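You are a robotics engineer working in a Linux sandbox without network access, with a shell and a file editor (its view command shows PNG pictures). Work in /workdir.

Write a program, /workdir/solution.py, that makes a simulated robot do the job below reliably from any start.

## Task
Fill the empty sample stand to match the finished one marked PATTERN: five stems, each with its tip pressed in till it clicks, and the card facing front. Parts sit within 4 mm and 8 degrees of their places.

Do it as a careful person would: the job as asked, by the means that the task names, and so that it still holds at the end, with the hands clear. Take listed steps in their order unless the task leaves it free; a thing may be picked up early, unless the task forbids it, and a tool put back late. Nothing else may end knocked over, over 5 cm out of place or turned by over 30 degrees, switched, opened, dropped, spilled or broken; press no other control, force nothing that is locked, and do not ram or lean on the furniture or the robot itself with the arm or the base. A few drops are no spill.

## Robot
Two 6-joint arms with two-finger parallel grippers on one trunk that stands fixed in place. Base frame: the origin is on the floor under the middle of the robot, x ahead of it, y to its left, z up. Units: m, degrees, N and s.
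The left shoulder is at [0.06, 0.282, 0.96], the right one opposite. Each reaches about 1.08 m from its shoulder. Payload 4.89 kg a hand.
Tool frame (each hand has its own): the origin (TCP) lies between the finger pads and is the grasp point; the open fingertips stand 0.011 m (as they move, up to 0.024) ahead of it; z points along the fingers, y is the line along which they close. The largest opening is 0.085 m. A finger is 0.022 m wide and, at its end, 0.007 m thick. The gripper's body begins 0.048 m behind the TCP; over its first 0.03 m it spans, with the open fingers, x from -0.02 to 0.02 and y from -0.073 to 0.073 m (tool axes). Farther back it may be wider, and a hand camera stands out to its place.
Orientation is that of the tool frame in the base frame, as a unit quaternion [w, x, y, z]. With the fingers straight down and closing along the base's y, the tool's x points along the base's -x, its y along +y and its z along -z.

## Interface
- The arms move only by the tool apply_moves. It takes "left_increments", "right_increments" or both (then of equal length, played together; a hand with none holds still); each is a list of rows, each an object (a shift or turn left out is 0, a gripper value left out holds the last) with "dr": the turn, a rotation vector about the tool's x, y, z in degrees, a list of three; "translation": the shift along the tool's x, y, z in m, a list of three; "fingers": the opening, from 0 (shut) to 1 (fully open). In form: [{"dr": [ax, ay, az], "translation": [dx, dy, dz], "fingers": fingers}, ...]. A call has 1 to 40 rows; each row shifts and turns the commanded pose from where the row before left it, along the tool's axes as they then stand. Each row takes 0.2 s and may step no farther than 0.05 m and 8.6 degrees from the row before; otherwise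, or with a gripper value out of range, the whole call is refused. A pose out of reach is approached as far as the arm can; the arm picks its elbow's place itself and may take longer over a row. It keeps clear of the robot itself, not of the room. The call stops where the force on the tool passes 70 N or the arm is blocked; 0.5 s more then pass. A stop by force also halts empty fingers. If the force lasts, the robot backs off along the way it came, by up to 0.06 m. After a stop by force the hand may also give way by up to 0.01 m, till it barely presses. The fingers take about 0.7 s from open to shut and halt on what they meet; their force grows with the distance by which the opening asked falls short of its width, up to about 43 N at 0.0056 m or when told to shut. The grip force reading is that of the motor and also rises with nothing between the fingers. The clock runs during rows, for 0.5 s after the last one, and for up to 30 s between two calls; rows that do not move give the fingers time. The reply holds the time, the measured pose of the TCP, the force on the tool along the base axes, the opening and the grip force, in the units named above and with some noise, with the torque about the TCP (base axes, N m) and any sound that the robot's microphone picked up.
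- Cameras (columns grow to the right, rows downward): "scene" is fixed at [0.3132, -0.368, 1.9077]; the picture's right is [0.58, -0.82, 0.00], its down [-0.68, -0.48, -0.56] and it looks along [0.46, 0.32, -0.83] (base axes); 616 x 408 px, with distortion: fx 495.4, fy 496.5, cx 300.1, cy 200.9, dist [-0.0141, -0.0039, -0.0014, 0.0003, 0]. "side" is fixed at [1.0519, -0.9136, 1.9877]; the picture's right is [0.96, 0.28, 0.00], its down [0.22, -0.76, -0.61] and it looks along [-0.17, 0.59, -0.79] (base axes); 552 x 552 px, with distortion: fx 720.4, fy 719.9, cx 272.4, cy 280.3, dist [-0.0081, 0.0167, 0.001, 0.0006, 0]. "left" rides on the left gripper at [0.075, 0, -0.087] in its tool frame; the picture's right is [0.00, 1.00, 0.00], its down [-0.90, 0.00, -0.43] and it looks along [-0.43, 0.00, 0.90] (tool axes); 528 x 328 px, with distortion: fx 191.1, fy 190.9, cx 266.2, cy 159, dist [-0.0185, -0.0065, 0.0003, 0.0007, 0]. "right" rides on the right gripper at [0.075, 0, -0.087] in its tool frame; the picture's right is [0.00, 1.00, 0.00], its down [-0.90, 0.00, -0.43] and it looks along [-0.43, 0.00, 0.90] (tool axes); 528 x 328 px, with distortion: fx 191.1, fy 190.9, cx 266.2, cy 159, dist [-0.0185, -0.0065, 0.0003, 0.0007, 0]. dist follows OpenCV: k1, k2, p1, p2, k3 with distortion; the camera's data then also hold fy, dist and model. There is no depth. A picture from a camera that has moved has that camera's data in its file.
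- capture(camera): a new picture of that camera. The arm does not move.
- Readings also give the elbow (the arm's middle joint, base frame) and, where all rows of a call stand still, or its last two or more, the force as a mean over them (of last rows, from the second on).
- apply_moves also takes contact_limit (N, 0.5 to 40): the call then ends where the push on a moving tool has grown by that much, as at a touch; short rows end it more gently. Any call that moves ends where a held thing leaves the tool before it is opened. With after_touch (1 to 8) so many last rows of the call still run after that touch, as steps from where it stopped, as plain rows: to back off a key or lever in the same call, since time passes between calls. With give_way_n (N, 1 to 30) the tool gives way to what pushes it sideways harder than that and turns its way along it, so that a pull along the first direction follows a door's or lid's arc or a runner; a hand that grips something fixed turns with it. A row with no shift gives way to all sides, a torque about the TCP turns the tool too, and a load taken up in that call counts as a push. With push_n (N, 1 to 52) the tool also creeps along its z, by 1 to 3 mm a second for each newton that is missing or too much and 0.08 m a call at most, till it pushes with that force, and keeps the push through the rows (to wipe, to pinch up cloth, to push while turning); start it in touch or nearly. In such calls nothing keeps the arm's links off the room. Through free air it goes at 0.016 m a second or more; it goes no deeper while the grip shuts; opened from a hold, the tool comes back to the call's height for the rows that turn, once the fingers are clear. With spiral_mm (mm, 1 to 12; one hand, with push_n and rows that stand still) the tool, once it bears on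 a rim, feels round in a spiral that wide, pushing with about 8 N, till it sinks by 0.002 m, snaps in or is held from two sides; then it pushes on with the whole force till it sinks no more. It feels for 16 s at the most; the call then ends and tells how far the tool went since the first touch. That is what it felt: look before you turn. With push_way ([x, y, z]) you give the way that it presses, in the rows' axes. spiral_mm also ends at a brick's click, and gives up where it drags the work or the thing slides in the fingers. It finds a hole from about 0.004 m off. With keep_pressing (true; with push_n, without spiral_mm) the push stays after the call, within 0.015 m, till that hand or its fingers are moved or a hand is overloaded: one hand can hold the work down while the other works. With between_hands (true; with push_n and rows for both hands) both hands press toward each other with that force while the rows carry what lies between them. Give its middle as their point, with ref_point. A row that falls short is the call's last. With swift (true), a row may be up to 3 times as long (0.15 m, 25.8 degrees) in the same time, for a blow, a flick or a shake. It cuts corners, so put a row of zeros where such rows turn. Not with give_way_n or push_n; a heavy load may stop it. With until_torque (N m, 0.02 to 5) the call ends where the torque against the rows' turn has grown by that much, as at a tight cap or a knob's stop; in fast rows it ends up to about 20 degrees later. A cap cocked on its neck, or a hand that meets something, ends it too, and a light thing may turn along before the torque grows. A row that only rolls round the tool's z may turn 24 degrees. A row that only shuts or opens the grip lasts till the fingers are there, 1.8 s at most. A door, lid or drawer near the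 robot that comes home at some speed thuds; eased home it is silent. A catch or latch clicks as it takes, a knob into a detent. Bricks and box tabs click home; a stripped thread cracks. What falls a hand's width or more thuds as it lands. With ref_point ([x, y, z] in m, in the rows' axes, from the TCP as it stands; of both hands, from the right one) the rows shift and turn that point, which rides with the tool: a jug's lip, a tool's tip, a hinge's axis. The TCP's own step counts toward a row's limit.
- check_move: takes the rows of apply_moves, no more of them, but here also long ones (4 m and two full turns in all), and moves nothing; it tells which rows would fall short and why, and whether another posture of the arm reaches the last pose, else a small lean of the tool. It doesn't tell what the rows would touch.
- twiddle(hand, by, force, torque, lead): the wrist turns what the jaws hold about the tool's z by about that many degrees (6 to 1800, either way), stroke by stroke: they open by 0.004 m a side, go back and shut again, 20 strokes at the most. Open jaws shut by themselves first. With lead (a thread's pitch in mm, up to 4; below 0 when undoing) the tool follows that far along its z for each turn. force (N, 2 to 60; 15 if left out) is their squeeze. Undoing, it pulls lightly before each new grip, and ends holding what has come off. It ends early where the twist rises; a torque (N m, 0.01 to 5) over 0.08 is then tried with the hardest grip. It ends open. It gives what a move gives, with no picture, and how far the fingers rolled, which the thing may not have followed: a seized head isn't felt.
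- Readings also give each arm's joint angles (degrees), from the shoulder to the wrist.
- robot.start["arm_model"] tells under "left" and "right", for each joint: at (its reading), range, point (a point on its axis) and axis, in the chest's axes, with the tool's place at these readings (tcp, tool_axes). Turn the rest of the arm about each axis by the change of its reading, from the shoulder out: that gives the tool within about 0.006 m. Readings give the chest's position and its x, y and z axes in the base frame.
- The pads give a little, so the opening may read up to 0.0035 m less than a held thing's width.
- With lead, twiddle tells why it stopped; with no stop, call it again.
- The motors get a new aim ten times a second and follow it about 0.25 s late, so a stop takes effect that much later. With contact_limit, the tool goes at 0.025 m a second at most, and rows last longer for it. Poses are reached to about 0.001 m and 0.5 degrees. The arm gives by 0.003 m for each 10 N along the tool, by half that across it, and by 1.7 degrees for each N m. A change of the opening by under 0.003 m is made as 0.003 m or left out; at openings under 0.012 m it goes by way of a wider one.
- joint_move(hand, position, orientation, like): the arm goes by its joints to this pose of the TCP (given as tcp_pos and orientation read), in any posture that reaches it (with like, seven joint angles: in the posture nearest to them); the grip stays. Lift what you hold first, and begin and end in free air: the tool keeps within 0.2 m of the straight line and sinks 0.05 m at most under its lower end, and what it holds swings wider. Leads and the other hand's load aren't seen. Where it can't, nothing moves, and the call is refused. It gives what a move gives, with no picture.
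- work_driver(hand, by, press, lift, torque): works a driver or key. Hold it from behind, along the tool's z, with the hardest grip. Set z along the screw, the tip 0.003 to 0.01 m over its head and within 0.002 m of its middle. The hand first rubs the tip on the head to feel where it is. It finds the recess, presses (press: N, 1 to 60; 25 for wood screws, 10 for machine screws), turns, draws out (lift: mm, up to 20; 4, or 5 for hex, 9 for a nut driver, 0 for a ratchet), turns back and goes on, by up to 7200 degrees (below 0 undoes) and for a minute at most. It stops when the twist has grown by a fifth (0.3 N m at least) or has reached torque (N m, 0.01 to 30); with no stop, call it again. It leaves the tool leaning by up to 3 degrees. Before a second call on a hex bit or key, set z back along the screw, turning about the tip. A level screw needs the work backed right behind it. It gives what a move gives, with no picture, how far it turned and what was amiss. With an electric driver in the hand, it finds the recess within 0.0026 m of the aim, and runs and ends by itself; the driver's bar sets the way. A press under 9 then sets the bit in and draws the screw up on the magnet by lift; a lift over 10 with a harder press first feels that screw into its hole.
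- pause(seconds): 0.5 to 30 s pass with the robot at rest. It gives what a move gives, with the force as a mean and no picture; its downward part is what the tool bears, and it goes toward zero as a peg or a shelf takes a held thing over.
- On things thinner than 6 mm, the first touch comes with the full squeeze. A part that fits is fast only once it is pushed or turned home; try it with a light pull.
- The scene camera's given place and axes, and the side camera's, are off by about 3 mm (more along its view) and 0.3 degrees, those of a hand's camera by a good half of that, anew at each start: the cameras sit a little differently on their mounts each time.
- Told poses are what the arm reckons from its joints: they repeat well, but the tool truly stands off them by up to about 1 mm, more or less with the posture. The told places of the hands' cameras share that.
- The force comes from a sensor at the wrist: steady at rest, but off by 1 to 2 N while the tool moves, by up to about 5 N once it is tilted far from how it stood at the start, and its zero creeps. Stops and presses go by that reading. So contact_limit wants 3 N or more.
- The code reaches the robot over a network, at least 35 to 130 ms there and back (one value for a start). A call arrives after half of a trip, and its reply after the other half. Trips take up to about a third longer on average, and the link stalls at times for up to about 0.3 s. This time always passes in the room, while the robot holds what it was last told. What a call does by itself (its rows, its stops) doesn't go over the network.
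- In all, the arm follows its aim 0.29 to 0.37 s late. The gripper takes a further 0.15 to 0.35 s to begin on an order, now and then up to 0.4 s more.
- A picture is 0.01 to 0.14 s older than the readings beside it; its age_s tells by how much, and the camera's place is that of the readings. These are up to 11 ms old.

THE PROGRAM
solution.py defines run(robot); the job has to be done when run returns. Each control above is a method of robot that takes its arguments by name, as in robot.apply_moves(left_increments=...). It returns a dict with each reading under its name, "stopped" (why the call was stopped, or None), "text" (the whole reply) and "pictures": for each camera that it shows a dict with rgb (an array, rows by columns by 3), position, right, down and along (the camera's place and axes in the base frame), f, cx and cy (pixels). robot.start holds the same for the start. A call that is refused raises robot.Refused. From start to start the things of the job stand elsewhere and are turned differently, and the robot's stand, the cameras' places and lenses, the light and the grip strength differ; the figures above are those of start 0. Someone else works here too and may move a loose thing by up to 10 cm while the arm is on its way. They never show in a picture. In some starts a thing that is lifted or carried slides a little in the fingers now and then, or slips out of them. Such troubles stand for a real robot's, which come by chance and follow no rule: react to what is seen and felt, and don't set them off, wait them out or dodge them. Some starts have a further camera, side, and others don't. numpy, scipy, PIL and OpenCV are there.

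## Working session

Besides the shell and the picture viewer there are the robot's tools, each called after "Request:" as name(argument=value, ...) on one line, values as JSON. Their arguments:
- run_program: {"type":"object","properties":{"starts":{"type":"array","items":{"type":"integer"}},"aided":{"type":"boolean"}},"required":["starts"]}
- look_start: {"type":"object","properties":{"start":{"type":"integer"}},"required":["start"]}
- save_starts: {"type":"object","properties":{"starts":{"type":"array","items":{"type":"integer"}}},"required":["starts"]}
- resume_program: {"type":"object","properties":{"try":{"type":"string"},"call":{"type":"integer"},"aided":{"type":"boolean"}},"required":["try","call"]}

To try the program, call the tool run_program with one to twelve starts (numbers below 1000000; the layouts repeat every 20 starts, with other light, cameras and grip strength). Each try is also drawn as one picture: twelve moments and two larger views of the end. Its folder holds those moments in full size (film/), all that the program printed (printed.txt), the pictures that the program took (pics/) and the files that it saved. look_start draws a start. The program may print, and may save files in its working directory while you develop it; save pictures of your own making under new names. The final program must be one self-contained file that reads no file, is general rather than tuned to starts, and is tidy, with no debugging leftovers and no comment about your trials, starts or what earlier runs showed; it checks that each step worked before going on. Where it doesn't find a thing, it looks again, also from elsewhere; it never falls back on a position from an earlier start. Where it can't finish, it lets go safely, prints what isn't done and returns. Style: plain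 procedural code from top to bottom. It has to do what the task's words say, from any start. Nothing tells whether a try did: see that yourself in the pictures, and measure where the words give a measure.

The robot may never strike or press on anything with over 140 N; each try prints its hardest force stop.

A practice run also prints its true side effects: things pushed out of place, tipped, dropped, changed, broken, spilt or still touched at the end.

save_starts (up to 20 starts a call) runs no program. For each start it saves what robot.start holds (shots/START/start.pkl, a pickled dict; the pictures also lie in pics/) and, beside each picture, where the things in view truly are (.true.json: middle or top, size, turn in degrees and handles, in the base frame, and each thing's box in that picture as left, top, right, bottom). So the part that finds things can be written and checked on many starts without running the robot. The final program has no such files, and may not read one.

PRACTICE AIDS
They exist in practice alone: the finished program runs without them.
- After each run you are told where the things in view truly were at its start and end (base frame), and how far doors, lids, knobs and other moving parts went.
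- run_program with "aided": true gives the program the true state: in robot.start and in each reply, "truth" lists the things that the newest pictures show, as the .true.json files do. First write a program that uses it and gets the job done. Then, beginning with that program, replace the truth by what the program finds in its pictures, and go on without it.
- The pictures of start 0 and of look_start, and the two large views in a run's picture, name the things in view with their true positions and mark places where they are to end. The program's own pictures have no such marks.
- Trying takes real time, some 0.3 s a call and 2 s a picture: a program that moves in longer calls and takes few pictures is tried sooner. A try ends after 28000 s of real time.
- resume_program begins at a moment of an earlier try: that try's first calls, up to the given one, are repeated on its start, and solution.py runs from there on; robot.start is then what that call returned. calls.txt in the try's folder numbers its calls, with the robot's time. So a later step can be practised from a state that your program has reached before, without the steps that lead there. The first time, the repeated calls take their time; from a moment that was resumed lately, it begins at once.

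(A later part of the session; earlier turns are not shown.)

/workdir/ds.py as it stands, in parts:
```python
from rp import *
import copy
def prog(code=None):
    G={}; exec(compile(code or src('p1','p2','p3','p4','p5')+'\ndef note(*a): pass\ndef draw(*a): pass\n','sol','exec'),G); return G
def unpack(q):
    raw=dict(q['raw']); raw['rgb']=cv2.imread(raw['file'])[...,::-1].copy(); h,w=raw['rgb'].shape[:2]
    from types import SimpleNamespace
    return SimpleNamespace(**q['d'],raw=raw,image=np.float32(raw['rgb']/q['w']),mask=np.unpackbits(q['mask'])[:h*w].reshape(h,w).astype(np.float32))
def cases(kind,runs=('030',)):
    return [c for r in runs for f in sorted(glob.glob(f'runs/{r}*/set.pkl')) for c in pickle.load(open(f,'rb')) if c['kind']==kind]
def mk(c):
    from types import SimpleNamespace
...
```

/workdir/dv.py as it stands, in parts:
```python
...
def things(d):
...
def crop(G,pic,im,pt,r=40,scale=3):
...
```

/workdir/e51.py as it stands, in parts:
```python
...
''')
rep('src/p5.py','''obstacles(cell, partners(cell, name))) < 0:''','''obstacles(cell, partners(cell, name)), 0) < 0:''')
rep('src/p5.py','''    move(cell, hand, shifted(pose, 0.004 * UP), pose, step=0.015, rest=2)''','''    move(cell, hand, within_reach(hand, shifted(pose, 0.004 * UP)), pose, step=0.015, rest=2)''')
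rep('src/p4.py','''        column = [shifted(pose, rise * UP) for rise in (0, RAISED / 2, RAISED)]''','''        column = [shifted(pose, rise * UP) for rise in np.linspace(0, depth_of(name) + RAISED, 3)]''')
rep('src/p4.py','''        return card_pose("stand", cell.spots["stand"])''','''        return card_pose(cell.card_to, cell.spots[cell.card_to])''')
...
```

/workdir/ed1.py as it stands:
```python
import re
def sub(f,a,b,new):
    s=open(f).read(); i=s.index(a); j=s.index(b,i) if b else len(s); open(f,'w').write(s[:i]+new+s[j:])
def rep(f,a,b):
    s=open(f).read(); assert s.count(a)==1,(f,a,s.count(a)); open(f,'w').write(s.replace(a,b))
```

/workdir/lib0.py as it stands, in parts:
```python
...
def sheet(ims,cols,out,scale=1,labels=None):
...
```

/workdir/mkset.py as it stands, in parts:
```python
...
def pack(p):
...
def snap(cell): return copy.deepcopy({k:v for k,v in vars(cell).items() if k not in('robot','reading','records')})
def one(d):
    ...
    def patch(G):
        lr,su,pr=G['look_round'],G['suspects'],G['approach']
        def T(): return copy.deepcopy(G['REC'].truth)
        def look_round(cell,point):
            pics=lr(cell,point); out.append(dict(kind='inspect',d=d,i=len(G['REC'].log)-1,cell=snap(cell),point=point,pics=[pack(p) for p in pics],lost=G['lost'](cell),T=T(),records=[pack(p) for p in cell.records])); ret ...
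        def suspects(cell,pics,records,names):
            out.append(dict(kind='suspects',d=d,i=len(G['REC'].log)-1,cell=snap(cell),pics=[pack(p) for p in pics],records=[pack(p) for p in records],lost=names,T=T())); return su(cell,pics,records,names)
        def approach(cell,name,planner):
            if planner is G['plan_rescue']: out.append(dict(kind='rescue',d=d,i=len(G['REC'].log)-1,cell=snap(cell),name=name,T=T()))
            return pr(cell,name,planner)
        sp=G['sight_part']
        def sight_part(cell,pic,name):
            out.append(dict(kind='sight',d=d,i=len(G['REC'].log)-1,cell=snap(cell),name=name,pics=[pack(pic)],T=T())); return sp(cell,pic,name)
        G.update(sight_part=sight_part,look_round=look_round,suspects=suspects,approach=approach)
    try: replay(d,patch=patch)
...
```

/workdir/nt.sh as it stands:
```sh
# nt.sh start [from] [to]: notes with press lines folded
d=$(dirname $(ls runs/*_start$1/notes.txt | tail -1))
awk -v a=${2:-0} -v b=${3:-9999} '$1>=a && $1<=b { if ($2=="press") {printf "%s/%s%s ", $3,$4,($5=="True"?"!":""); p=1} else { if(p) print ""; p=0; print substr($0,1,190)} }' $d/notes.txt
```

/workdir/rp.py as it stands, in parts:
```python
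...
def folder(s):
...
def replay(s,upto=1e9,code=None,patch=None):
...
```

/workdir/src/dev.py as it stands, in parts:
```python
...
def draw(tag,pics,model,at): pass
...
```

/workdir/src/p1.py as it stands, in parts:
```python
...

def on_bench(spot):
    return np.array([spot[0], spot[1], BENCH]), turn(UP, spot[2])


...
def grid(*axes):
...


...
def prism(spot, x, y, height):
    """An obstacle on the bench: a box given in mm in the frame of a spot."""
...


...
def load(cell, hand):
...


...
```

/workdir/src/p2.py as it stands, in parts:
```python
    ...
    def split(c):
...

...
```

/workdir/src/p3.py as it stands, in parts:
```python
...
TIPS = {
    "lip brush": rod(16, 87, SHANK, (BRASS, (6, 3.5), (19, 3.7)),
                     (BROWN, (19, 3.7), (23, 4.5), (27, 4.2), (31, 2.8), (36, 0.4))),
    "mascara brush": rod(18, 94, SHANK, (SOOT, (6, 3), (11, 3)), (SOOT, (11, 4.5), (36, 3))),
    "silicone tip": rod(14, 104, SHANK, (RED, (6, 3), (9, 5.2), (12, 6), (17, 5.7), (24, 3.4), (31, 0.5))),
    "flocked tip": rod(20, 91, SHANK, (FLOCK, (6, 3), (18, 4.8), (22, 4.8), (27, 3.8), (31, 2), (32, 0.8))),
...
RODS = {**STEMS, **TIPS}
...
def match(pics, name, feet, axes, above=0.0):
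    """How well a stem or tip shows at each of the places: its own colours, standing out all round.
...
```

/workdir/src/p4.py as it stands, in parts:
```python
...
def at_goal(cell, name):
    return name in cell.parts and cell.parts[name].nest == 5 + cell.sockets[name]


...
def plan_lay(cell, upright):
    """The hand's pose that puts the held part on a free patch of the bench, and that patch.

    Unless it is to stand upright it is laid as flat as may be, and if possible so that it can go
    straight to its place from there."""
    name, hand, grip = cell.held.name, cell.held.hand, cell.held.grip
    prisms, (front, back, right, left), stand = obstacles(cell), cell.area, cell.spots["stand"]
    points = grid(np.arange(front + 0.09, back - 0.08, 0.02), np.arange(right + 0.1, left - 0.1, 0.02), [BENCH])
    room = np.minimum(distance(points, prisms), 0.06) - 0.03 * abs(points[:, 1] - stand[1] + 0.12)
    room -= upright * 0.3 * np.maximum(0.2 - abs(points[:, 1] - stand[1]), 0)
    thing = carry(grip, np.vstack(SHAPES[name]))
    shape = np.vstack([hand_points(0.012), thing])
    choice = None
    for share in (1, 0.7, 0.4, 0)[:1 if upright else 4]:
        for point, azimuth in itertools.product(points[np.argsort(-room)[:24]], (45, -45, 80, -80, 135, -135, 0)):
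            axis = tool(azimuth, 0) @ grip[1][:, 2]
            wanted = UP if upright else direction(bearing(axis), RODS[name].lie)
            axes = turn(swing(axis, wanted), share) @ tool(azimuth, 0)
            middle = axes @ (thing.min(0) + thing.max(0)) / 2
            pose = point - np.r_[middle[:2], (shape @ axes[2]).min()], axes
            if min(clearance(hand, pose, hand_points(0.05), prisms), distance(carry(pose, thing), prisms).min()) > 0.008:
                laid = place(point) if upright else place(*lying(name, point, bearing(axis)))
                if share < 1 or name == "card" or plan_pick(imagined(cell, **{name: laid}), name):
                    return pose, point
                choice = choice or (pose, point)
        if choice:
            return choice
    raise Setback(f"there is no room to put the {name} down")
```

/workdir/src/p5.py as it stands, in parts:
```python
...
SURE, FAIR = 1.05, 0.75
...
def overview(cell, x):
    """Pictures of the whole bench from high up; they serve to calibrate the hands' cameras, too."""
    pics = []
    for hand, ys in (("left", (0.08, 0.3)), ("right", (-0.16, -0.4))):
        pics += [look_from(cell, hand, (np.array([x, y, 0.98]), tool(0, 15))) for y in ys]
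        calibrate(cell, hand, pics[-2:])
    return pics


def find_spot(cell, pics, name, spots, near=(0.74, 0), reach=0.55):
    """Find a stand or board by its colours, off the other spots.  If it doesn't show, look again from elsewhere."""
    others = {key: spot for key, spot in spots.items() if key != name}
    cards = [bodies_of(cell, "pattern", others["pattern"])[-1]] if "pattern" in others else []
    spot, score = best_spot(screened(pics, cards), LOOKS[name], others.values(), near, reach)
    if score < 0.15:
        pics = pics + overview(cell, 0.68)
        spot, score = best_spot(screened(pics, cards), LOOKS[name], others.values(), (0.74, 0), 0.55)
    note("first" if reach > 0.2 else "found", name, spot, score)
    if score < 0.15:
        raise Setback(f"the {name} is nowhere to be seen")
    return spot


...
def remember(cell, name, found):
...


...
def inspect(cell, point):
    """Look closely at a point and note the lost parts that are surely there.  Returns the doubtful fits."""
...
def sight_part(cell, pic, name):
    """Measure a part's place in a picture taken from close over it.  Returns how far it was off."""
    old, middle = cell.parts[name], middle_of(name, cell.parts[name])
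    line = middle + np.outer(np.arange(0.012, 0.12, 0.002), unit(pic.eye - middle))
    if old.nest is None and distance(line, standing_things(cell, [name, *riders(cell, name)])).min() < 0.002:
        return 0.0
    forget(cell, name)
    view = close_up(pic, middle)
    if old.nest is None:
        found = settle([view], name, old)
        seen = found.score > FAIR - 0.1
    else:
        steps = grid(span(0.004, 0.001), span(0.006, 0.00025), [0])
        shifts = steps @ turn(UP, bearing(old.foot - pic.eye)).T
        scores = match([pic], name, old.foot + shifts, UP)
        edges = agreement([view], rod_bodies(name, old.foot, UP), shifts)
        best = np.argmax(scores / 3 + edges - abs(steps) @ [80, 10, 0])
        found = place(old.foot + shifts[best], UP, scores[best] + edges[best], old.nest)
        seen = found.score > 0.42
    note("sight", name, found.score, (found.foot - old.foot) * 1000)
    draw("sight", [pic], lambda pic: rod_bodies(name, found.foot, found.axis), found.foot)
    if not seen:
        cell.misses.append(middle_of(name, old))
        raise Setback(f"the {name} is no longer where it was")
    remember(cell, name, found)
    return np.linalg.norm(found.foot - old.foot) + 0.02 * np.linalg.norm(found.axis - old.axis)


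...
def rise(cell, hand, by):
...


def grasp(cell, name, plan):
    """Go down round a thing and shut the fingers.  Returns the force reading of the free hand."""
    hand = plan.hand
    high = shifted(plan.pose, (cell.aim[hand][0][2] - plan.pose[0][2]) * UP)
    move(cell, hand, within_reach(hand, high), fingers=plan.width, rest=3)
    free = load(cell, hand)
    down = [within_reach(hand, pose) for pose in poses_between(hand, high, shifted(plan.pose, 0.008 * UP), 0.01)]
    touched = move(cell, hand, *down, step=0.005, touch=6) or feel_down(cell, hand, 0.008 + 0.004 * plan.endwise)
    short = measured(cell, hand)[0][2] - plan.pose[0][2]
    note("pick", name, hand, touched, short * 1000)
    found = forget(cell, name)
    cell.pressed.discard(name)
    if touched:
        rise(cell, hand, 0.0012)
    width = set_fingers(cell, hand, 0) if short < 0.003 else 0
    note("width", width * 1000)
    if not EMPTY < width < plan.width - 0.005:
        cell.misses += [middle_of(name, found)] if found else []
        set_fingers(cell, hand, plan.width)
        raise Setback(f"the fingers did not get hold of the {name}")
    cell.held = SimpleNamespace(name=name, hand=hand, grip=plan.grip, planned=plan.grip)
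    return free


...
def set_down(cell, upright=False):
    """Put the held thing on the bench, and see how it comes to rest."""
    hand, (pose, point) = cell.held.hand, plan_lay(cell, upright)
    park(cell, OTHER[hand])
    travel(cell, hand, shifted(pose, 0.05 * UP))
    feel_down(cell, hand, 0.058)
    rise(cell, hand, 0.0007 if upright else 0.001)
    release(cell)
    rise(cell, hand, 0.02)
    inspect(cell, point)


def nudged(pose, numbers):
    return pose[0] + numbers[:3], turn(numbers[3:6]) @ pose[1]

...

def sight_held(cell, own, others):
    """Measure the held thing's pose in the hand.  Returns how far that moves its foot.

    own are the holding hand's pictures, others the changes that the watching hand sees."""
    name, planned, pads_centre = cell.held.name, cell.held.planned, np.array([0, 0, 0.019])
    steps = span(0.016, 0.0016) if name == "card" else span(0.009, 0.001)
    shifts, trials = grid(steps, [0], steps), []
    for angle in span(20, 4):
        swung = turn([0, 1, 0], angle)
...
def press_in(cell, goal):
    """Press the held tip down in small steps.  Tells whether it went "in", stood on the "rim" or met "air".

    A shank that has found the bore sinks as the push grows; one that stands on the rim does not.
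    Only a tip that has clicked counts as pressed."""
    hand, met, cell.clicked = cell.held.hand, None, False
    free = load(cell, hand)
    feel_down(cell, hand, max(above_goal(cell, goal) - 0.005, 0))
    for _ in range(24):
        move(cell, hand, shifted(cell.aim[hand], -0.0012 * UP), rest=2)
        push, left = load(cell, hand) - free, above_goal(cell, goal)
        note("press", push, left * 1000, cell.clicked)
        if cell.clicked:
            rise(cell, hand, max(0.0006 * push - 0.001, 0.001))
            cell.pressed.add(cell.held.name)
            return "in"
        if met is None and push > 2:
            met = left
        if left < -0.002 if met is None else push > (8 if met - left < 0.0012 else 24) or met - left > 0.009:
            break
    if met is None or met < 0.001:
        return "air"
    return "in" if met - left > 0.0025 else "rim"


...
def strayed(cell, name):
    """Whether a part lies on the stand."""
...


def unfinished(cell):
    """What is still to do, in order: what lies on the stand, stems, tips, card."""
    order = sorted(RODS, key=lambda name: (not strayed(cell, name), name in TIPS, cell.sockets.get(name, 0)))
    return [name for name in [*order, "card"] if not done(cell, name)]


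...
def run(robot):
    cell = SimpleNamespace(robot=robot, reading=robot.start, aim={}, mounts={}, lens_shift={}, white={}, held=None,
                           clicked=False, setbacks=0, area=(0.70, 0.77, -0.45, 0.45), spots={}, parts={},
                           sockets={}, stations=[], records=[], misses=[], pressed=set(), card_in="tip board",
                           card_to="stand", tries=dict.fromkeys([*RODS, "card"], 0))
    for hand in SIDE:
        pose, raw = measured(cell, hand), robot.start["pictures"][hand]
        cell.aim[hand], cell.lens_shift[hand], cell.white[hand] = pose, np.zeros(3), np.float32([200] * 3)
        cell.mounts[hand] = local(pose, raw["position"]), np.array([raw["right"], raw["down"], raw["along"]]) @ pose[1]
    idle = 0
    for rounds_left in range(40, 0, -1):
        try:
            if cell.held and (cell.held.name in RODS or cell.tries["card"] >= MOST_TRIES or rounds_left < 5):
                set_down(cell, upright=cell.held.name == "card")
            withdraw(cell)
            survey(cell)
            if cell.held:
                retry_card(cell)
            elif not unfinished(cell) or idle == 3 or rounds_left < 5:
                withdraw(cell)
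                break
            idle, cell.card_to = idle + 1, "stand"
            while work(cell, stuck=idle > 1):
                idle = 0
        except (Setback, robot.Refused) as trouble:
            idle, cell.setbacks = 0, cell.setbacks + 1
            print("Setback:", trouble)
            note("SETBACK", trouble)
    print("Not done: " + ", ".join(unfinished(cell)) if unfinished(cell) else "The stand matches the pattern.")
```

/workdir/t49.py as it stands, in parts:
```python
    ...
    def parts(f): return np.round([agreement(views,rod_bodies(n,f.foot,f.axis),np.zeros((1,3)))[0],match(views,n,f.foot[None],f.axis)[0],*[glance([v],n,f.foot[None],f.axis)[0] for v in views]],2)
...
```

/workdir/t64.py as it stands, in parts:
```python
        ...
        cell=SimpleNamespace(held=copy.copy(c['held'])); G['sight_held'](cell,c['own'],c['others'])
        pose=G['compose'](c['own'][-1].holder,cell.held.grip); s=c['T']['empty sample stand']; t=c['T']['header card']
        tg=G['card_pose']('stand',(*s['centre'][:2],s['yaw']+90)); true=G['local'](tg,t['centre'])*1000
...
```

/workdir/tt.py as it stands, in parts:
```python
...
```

View /workdir/v/a.png

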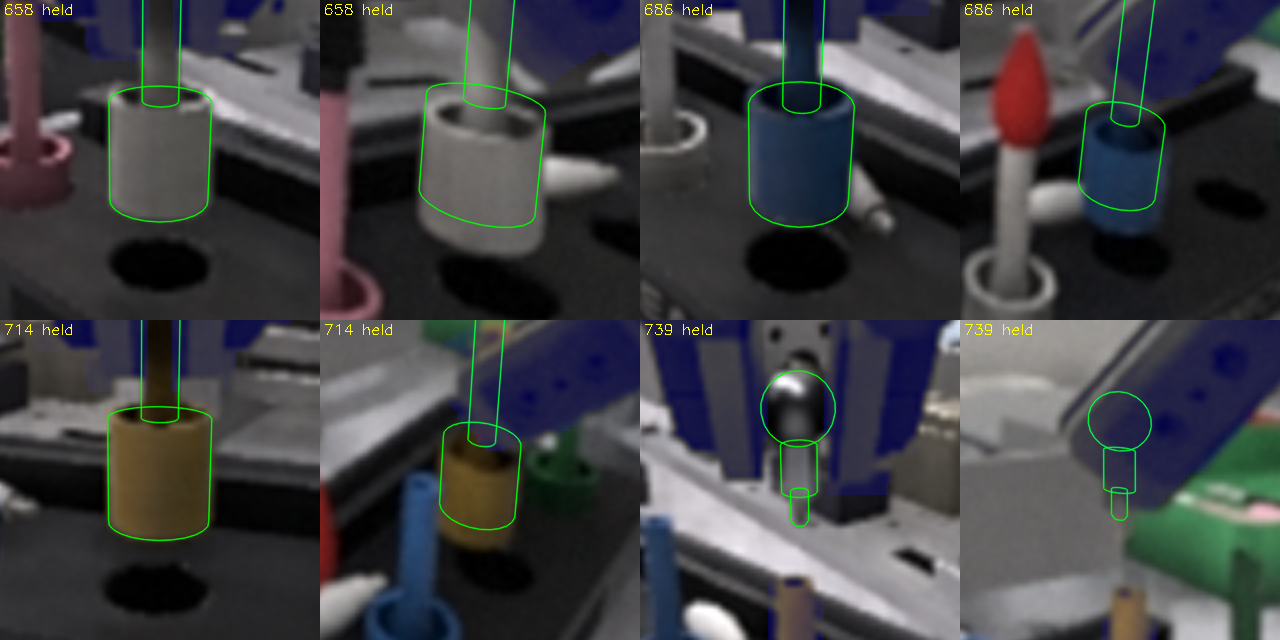

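```bash
cd /workdir && cat > t66.py <<'E'
from ds import *
ims=[]
def patch(G):
    cal=G['calibrate']
    def calibrate(cell,hand,pics):
        cal(cell,hand,pics); print(hand,(cell.mounts[hand][1]@cell.lens_shift[hand]*1000).round(1))
        for p in pics[:1]:
            im=draw(G,p,[G['carry'](p.pose,b) for b in G['pads'](0.0099,0.085,9.1)],scale=5)
            ims.append(im[150*5:270*5,130*5:400*5][::-1,::-1])
    G['calibrate']=calibrate
replay(sys.argv[1],upto=12,patch=patch)
sheet(ims,1,'v/a.png',1)
E
python3 t66.py 214
```

```text
left [-1.7  1.5 -2.4]
right [-0.8 -0.   3.6]
replay stops at 12
```

View /workdir/v/a.png

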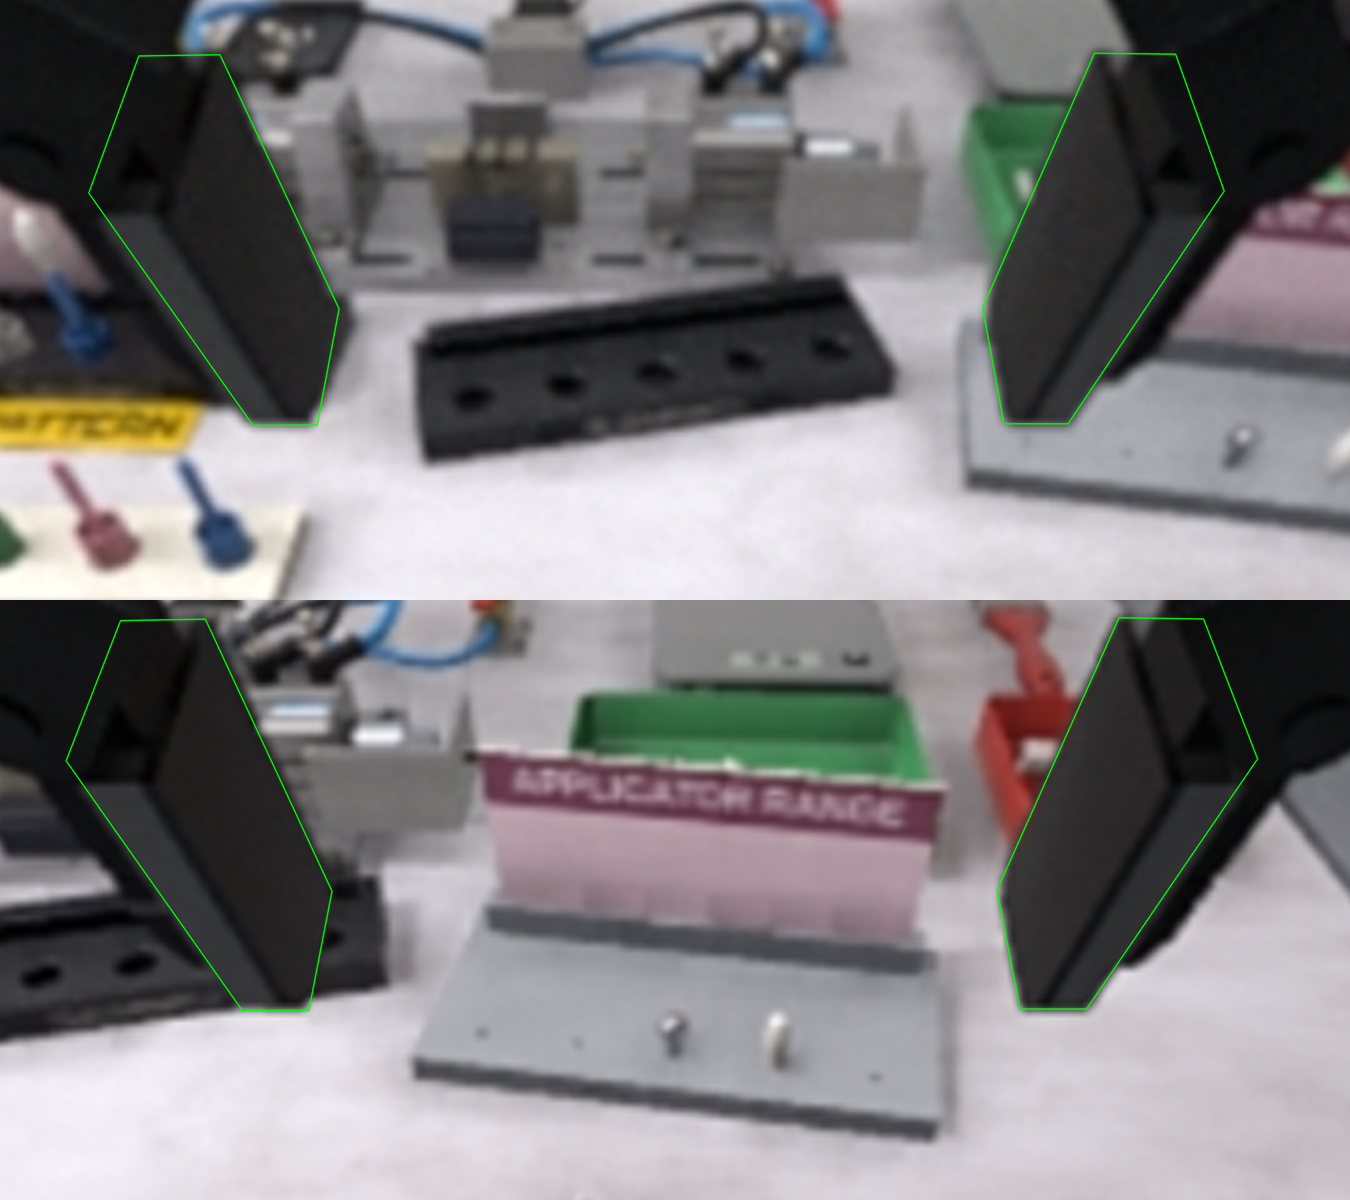

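```bash
cd /workdir && cat > t67.py <<'E'
from ds import *
ims=[];lab=[]; calls=list(map(int,sys.argv[2:]))
def patch(G):
    sh=G['sight_held']
    def sight_held(cell,own,others):
        r=sh(cell,own,others); i=len(G['REC'].log)-1
        if i in calls:
            T=G['REC'].truth; n=cell.held.name; t=T[TN.get(n,n)]; s=T['empty sample stand']; sp=(*s['centre'][:2],s['yaw']+90)
            pl=G['compose'](own[-1].holder,cell.held.planned); es=G['compose'](own[-1].holder,cell.held.grip); h=G['RODS'][n].length/2
            print(i,n,'true-planned',(G['local'](pl,t['centre'])*1000-[0,0,h*1000]).round(1),'true-est',(G['local'](es,t['centre'])*1000-[0,0,h*1000]).round(1),'eyes',G['local'](pl,own[-1].eye).round(3),G['local'](pl,others[-1].eye).round(3))
            foot=np.array(t['centre'])-h*pl[1][:,2]
            for p in(own[-1],others[-1]):
                B=G['rod_bodies'](n,foot,pl[1][:,2])+[G['carry'](G['on_bench'](sp),G['lathe']((18.8,9.9),at=k[:2]*1000)) for k in G['SOCKETS']]+G['bodies_of'](cell,'stand',sp)
                ims.append(crop(G,p,draw(G,p,B,scale=4),foot,55,4)[::-1,::-1]); lab.append(str(i))
        return r
    G['sight_held']=sight_held
replay(sys.argv[1],upto=max(calls)+1,patch=patch)
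sheet(ims,4,'v/a.png',1,lab)
E
python3 t67.py 214 67 222 658 686 | grep -v Setback
```

```text
67 pink stem true-planned [2.4 0.8 0.7] true-est [1.7 0.6 0.9] eyes [-0.126 -0.001  0.081] [ 0.031 -0.152  0.076]
222 silicone tip true-planned [-1.9  0.8 -0.5] true-est [ 1.8  0.7 -2.3] eyes [-0.133 -0.001  0.025] [0.016 0.145 0.044]
658 white stem true-planned [-2.   0.8 -2.6] true-est [ 1.2  0.7 -3.4] eyes [-0.13  -0.001  0.064] [0.02  0.157 0.078]
686 blue stem true-planned [-4.2  0.9 -0.4] true-est [ 1.7  1.1 -2.5] eyes [-0.123 -0.001  0.078] [0.021 0.177 0.119]
replay stops at 687
```

View /workdir/v/a.png

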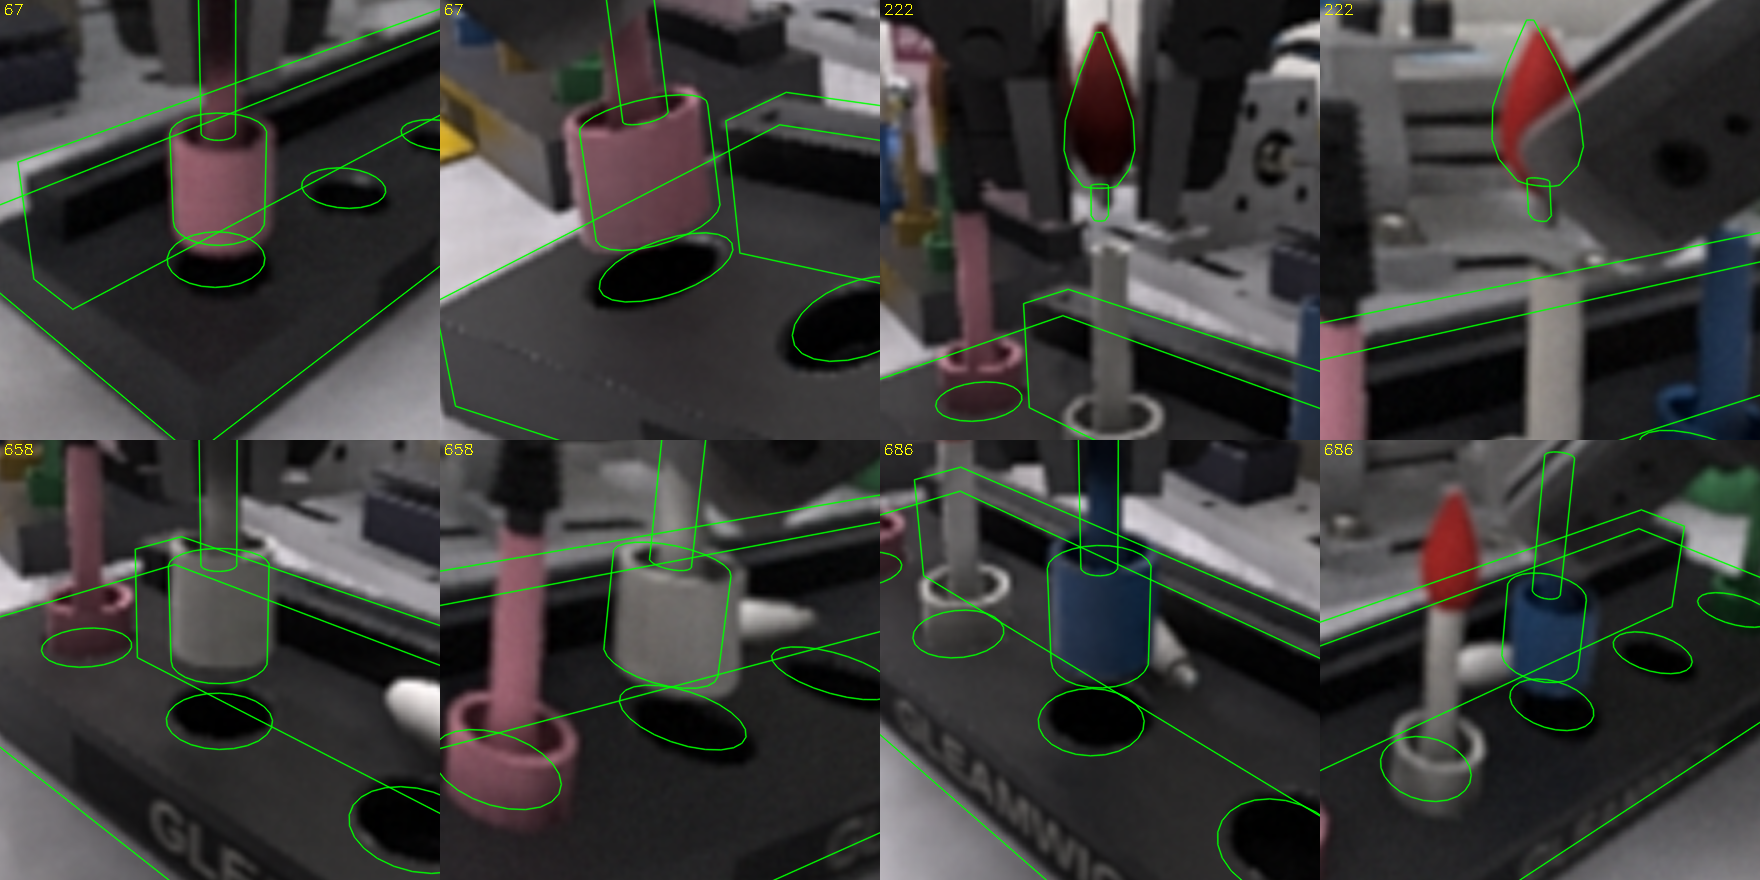

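```bash
cd /workdir && cat > t68.py <<'E'
from ds import *
L=pickle.load(open(folder(sys.argv[1])+'/log.pkl','rb')); st=L[0][2]
from scipy.spatial.transform import Rotation as R
def pose(r,h): w,x,y,z=r[h+'_orientation']; return np.array(r[h+'_tcp_pos']),R.from_quat([x,y,z,w]).as_matrix()
mount={h:(np.array(st['pictures'][h]['position'])-pose(st,h)[0])@pose(st,h)[1] for h in('left','right')}
last=st
for i in range(int(sys.argv[2]),int(sys.argv[3])):
    n,k,r=L[i]
    if n=='capture':
        h=k['camera']; p=r['pictures'][h]; P=pose(last,h); print(i,'cap',h,(np.array(p['position'])-P[0]-P[1]@mount[h])*1000,p.get('age_s'),r.get('time_s'),[x for x in r if x not in('pictures','truth','text')][:5],things(r).get('white sample stem',{}).get('centre'))
    else: last=r; print(i,n,r['time_s'],r['right_tcp_pos'],r['left_tcp_pos'],things(r).get('white sample stem',{}).get('centre'))
E
python3 t68.py 214 646 661
```

```text
646 apply_moves 1432.2 [0.8145, 0.0995, 0.8673] [0.4502, 0.4992, 1.0009] [0.823, 0.115, 0.839]
647 apply_moves 1436.9 [0.8145, 0.0996, 0.8674] [0.8219, 0.2116, 0.8688] [0.823, 0.115, 0.839]
648 cap right [0.268 1.419 0.733] 0.039 None ['stopped', 'taken'] [0.823, 0.115, 0.839]
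649 cap left [-0.733 -0.173 -0.23 ] 0.042 None ['stopped', 'taken'] [0.823, 0.115, 0.839]
650 apply_moves 1438.8 [0.8158, 0.0992, 0.8394] [0.8219, 0.2116, 0.8689] [0.824, 0.114, 0.811]
651 cap right [0.668 1.419 0.733] 0.04 None ['stopped', 'taken'] [0.824, 0.114, 0.811]
652 cap left [-0.633 -0.173 -0.13 ] 0.043 None ['stopped', 'taken'] [0.824, 0.114, 0.811]
653 apply_moves 1440.8 [0.817, 0.1015, 0.8291] [0.8219, 0.2116, 0.8689] [0.826, 0.117, 0.801]
654 cap right [0.77  1.195 0.685] 0.03 None ['stopped', 'taken'] [0.826, 0.117, 0.801]
655 cap left [-0.633 -0.273 -0.13 ] 0.057 None ['stopped', 'taken'] [0.826, 0.117, 0.801]
656 apply_moves 1442.9 [0.8171, 0.1028, 0.8344] [0.8219, 0.2115, 0.8689] [0.826, 0.117, 0.806]
657 cap right [0.333 0.928 0.715] 0.051 None ['stopped', 'taken'] [0.826, 0.117, 0.806]
658 cap left [-0.633 -0.173 -0.13 ] 0.034 None ['stopped', 'taken'] [0.826, 0.117, 0.806]
659 apply_moves 1445.3 [0.8171, 0.1014, 0.8263] [0.8219, 0.2116, 0.8689] [0.826, 0.117, 0.798]
660 apply_moves 1446.6 [0.8174, 0.1014, 0.8244] [0.8219, 0.2116, 0.8689] [0.826, 0.116, 0.796]
```

```bash
cd /workdir && python3 - <<'E'
from ed1 import *
rep('mkset.py','''        G.update(sight_part=sight_part,''','''        lu,tk=G['line_up'],G['take']
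        def line_up(cell,turned):
            c=dict(kind='lineup',d=d,i=len(G['REC'].log)-1,cell=snap(cell),turned=turned,pics=[],Ts=[],width=[]); out.append(c)
            def take(cell,hand):
                p=tk(cell,hand); c['pics'].append(pack(p)); c['Ts'].append(T()); c['width'].append(G['opening'](cell,cell.held.hand)); return p
            G['take']=take
            try: return lu(cell,turned)
            finally: G['take']=tk
        G.update(line_up=line_up,print=lambda *a:None,sight_part=sight_part,''')
E
export OMP_NUM_THREADS=1 OPENBLAS_NUM_THREADS=1; nohup python3 mkset.py 034 031 033 > mkset.log 2>&1 &
cd /workdir; cat > t69.py <<'E'
# pecks per put in natural runs
import glob,re,sys,collections,numpy as np
P=collections.defaultdict(list)
for f in sorted(sum((glob.glob(f'runs/{r}*/notes.txt') for r in sys.argv[1:]),[])):
    name=None
    for l in open(f):
        m=re.match(r'\d+ goal (card|\w+ stem|\w+ \w+)',l)
        if m: name=m[1]; name='stem' if 'stem' in name else name; P[name].append([0,0,f[14:17],l.split()[0]])
        if ' peck ' in l: P[name][-1][0]+=1
        if ' spiral ' in l: P[name][-1][1]+=1
for k,v in P.items(): print(k,len(v),'pecks',np.bincount([x[0] for x in v]),'spirals',sum(x[1]>0 for x in v),[x[2]+':'+x[3] for x in v if x[0]>3])
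E
python3 t69.py 031 033 034
```

```text
stem 152 pecks [  0 152] spirals 54 []
mascara brush 32 pecks [ 0 28  1  1  0  0  2] spirals 0 ['195:181', '195:249']
silicone tip 31 pecks [ 0 29  1  0  0  0  1] spirals 0 ['197:240']
lip brush 31 pecks [ 0 28  1  0  0  1  1] spirals 0 ['189:359', '189:413']
flocked tip 29 pecks [ 0 25  0  3  0  0  1] spirals 0 ['214:248']
card 60 pecks [ 6 15  3  2  0  0 34] spirals 0 ['182:348', '192:664', '192:694', '192:745', '192:772', '192:820', '192:850', '192:898', '196:366', '196:393', '196:441', '196:468', '196:516', '196:546', '196:600', '196:627', '196:675', '196:705', '196:753', '196:786', '196:840', '196:867', '196:915', '196:945', '196:993', '196:1020', '196:1071', '197:486', '197:533', '197:580', '197:627', '197:681', '197:735', '212:385']
steel ball 29 pecks [ 0 26  0  3] spirals 0 []
```

```bash
cd /workdir && python3 tt.py 214 746 764 steel right | cut -c1-200 | sed 's/  */ /g; s/z \[[^]]*\]//; s/array//g'; grep -l "has not clicked" runs/0[23]*/notes.txt; python3 - <<'E'
import pickle
L=pickle.load(open('/workdir/runs/034_start214/log.pkl','rb')); print(L[750][2]['right_gripper_force'])
E
```

```text
746 apply r 4 [0.84 0.025 0.852]  o 12.0 [-1.9 -2.3 0.5] (([0.845, 0.036, 0.832]), 1, ([ 4., 1., 23.])) 
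747 apply rc 4 [0.841 0.025 0.846]  o 12.0 [-2. -2.2 0.8] (([0.845, 0.036, 0.827]), 1, ([ 4., 2., 22.])) 
748 apply r 3 [0.841 0.025 0.846]  o 12.0 [-2.3 -2.5 1.5] (([0.845, 0.035, 0.826]), 2, ([ 5., 1., 22.])) 
749 apply r 3 [0.841 0.025 0.845]  o 12.0 [-2.2 -2.4 2.5] (([0.845, 0.035, 0.825]), 2, ([ 5., 1., 22.])) 
750 apply r 3 [0.841 0.025 0.844]  o 12.0 [-2.3 -2.2 3.6] (([0.845, 0.035, 0.824]), 2, ([ 5., 1., 22.])) 
751 apply r 3 [0.841 0.025 0.844]  o 12.0 [-2.3 -2.2 4.7] (([0.845, 0.035, 0.824]), 2, ([ 5., 1., 22.])) 
752 apply r 3 [0.841 0.025 0.843]  o 12.0 [-2.3 -2.1 6.1] (([0.845, 0.035, 0.824]), 2, ([ 5., 1., 22.])) 
753 apply r 3 [0.841 0.025 0.843]  o 12.0 [-2.4 -2.2 7.8] (([0.845, 0.035, 0.823]), 2, ([ 5., 1., 22.])) 
754 apply r 3 [0.841 0.025 0.842]  o 12.0 [-2.8 -2. 7.8] (([0.846, 0.035, 0.822]), 2, ([ 4., 1., 23.])) 
755 apply r 3 [0.841 0.025 0.841]  o 12.0 [-2.7 -2.4 9.1] (([0.845, 0.035, 0.822]), 3, ([ 5., 2., 21.])) 
756 apply r 3 [0.842 0.025 0.841]  o 12.0 [-2.9 -2.2 10. ] (([0.846, 0.035, 0.821]), 3, ([ 5., 1., 22.])) 
757 apply r 3 [0.842 0.024 0.84 ]  o 11.5 [-1.9 -2.8 10.1] (([0.845, 0.035, 0.821]), 9, ([ 4., 3., 21.])) 
758 apply r 3 [0.841 0.025 0.839]  o 11.2 [-1.6 -2.8 11.9] (([0.845, 0.035, 0.821]), 9, ([ 4., 2., 21.])) 
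759 apply r 3 [0.842 0.024 0.838]  o 11.2 [-1.5 -2.7 12.2] (([0.845, 0.034, 0.821]), 10, ([ 4., 2., 19.])) 
760 apply r 3 [0.842 0.024 0.837]  o 11.2 [-1.6 -2.6 11.9] (([0.845, 0.034, 0.821]), 10, ([ 3., 2., 18.])) 
761 apply r 3 [0.842 0.025 0.837]  o 11.2 [-2. -2.9 13.6] (([0.845, 0.035, 0.821]), 10, ([ 3., 2., 19.])) 
762 apply r 3 [0.841 0.024 0.834]  o 11.2 [-1.9 -2.4 11.3] (([0.845, 0.034, 0.821]), 9, ([ 1., 2., 17.])) 
763 apply r 1 [0.842 0.024 0.834]  o 22.7 [-1.9 -2.5 1.1] (([0.843, 0.036, 0.823]), 0, ([-1., 5., 15.])) 
764 apply l 23 [0.842 0.024 0.834]  o 22.7 [-2.2 -2.6 0.5] (([0.843, 0.036, 0.823]), 0, ([-1., 5., 15.])) 
runs/028_start146/notes.txt
runs/034_start214/notes.txt
27.7
```

```bash
cd /workdir && cat > e52.py <<'E'
from ed1 import *
rep('src/p5.py','''    if met is None or met < 0.001:
        return "air"''','''    if met is None or met < 0.001 or push < 5:
        return "air"''')
rep('src/p5.py','''    A shank that has found the bore sinks as the push grows; one that stands on the rim does not.
''','''    A shank that has found the bore sinks as the push grows; one that stands on the rim does not
    sink, and one that slides off the rim loses its push.
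''')
rep('src/p5.py','''    if touched:
        rise(cell, hand, 0.0012)
''','''    if touched or plan.endwise:
        rise(cell, hand, 0.0012 if touched else 0.0035)
''')
rep('src/p5.py','''    hand, (pose, point) = cell.held.hand, plan_lay(cell, upright)
''','''    name, hand, (pose, point) = cell.held.name, cell.held.hand, plan_lay(cell, upright)
''')
rep('src/p5.py','''    rise(cell, hand, 0.02)
    inspect(cell, point)
''','''    rise(cell, hand, 0.02)
    cell.patches.append(point)
    found = dict(inspect(cell, point)).get(name)
    if found and found.score > FAIR:
        remember(cell, name, found)
''')
rep('src/p5.py','records=[], misses=[],','records=[], misses=[], patches=[],')
rep('src/p4.py','''    points = grid(np.arange(front + 0.09, back - 0.08, 0.02)''','''    prisms += [prism(patch * [1, 1, 0], (-10, 10), (-10, 10), 90) for patch in cell.patches[-3:]]
    points = grid(np.arange(front + 0.09, back - 0.08, 0.02)''')
rep('src/p5.py','''    """What is still to do, in order: what lies on the stand, stems, tips, card."""
    order = sorted(RODS, key=lambda name: (not strayed(cell, name), name in TIPS, cell.sockets.get(name, 0)))
''','''    """What is still to do, in order: what is loose on the stand, stems, tips, card."""
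    order = sorted(RODS, key=lambda name: (not at_goal(cell, name), not strayed(cell, name), name in TIPS,
                                           cell.sockets.get(name, 0)))
''')
rep('src/p4.py','''    return name in cell.parts and cell.parts[name].nest == 5 + cell.sockets[name]''','''    return name in cell.parts and cell.parts[name].nest == 5 + cell.sockets[name]''')
E
python3 e52.py; python3 ev.py 034 208 210 213 | cut -c1-120; sh nt.sh 212 385 420 | cut -c1-110 | head -32; cat mkset.log | wc -l
```

```text
208
   144 SETBACK the green stem slipped out of the fingers
   144 fell green stem [0.717 0.288 0.809]->[0.764 0.295 0.763] tilt 111
   477 END real 495.6 cpu 51.4 sim 1007.3
210
   127 SETBACK the gold stem slipped out of the fingers
   442 END real 461.9 cpu 55.3 sim 889.6
213
   211 SETBACK the silicone tip slipped out of the fingers
   211 fell silicone tip [ 0.645 -0.531  0.78 ]->[ 0.665 -0.497  0.756] tilt 92
   246 SETBACK the silicone tip slipped out of the fingers
   246 fell silicone tip [ 0.677 -0.209  0.807]->[ 0.684 -0.203  0.755] tilt 88
   247 SETBACK the right hand's move was cut short: stopped in row 3 (right hand): the 
   448 END real 480.1 cpu 61.0 sim 959.0
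385 goal card 0.569 0.947 [0.382 -0.650 -1.3] [0.043 0.074 -0.435] [0.053 1.0 -1.0]
385 held card 1.8 0 0.785 [-0.782 1.5 -0.791] [0.169 0.285 0.041]
388 held card 1.8 0 0.872 [-1.2 0.088 0.539] [0.334 0.573 0.065]
391 held card 1.8 0 0.894 [-1.3 -0.106 0.163] [0.061 0.624 0.070]
392 peck [0.000 0.000]
393 lower True 13.0
395 peck [1.6 -0.400]
396 lower True 13.5
398 peck [-1.6 -0.400]
399 lower True 12.1
401 peck [0.000 1.2]
402 lower True 13.3
404 peck [0.000 -1.6]
405 lower True 12.8
407 peck [-2.0 1.2]
408 lower True 10.8
412 goal card 0.494 0.925 [0.401 -0.401 -0.680] [0.141 0.090 -0.465] [-0.230 1.5 -1.5]
412 held card 2.0 0 0.709 [-0.643 1.6 -1.5] [0.066 0.190 0.031]
415 held card 1.9 0 0.917 [-1.2 -0.352 0.519] [0.044 0.575 0.050]
418 held card 1.8 0 0.923 [-1.3 -0.494 0.476] [-0.035 0.633 0.056]
419 peck [0.000 0.000]
420 lower True 1.3
1
```

```bash
cd /workdir && cat > t70.py <<'E'
from rp import *
L=pickle.load(open(folder(sys.argv[1])+'/log.pkl','rb')); T={}
for i,(n,k,r) in enumerate(L[:int(sys.argv[3])+1]):
    T.update(things(r))
    if i>=int(sys.argv[2]) and n!='capture' and 'contact_limit' in k:
        s=T['empty sample stand']; t=T['header card']; a=np.radians(s['yaw']+90); e=(np.array(t['centre'])-s['centre'])[:2]@np.array([[np.cos(a),-np.sin(a)],[np.sin(a),np.cos(a)]])*1000-[22,0]
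        print(i,s['centre'][:2],s['yaw'],s['tilt'],'card',e.round(1),t['centre'][2],t['yaw'],t['tilt'],r['right_ft_force'],r['right_wrist_torque'])
E
python3 t70.py 212 392 421;  python3 t70.py 182 348 400
```

```text
393 [0.771, -0.097] -98.0 0 card [ 2.3 -0.6] 0.825 -97.0 1 [0.3, 0.3, 0.2] [-0.09, 0.04, 0.0]
396 [0.771, -0.097] -98.0 0 card [4.2 0.6] 0.825 -98.0 1 [0.1, -0.5, 1.2] [0.12, -0.02, 0.0]
399 [0.771, -0.097] -98.0 0 card [ 0.3 -0.9] 0.824 -98.0 1 [0.2, 0.1, 0.1] [-0.06, 0.04, 0.0]
402 [0.771, -0.097] -98.0 0 card [2.  1.4] 0.825 -98.0 1 [0.4, -0.2, 0.7] [0.02, 0.06, 0.01]
405 [0.771, -0.097] -98.0 0 card [ 1.5 -1.8] 0.824 -98.0 0 [0.4, 0.3, 2.0] [-0.13, 0.07, 0.04]
408 [0.772, -0.097] -98.0 0 card [-0.9  0.9] 0.823 -98.0 1 [0.6, 0.5, 0.2] [-0.05, 0.13, 0.02]
420 [0.773, -0.097] -98.0 0 card [0.2 0.1] 0.813 -98.0 0 [-1.0, -0.7, 1.0] [0.16, -0.02, 0.01]
362 [0.698, -0.033] -85.0 0 card [ 0.  -0.9] 0.827 -86.0 2 [0.7, -0.5, 0.1] [0.07, 0.1, 0.01]
365 [0.698, -0.033] -85.0 0 card [ 1. -1.] 0.822 -85.0 2 [0.8, -0.4, 0.5] [0.01, 0.06, 0.03]
368 [0.698, -0.033] -85.0 0 card [-4.  -0.6] 0.827 -85.0 2 [0.0, 0.0, -0.1] [-0.01, 0.04, 0.03]
371 [0.697, -0.033] -85.0 0 card [0.1 0.1] 0.822 -85.0 2 [1.4, -0.2, 1.3] [-0.11, -0.02, 0.07]
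374 [0.697, -0.033] -85.0 0 card [ 0.9 -2. ] 0.822 -85.0 2 [0.5, 0.2, 1.2] [-0.12, -0.06, 0.07]
377 [0.696, -0.033] -85.0 0 card [-1.8  1.2] 0.827 -85.0 2 [0.5, -0.3, 0.0] [0.06, 0.07, 0.01]
392 [0.696, -0.033] -85.0 0 card [-1.8  1.2] 0.825 -85.0 2 [0.5, -0.1, 0.4] [-0.02, 0.07, 0.01]
395 [0.695, -0.033] -85.0 0 card [1.2 1. ] 0.813 -85.0 2 [0.8, -0.5, 1.3] [0.08, 0.09, 0.03]
```

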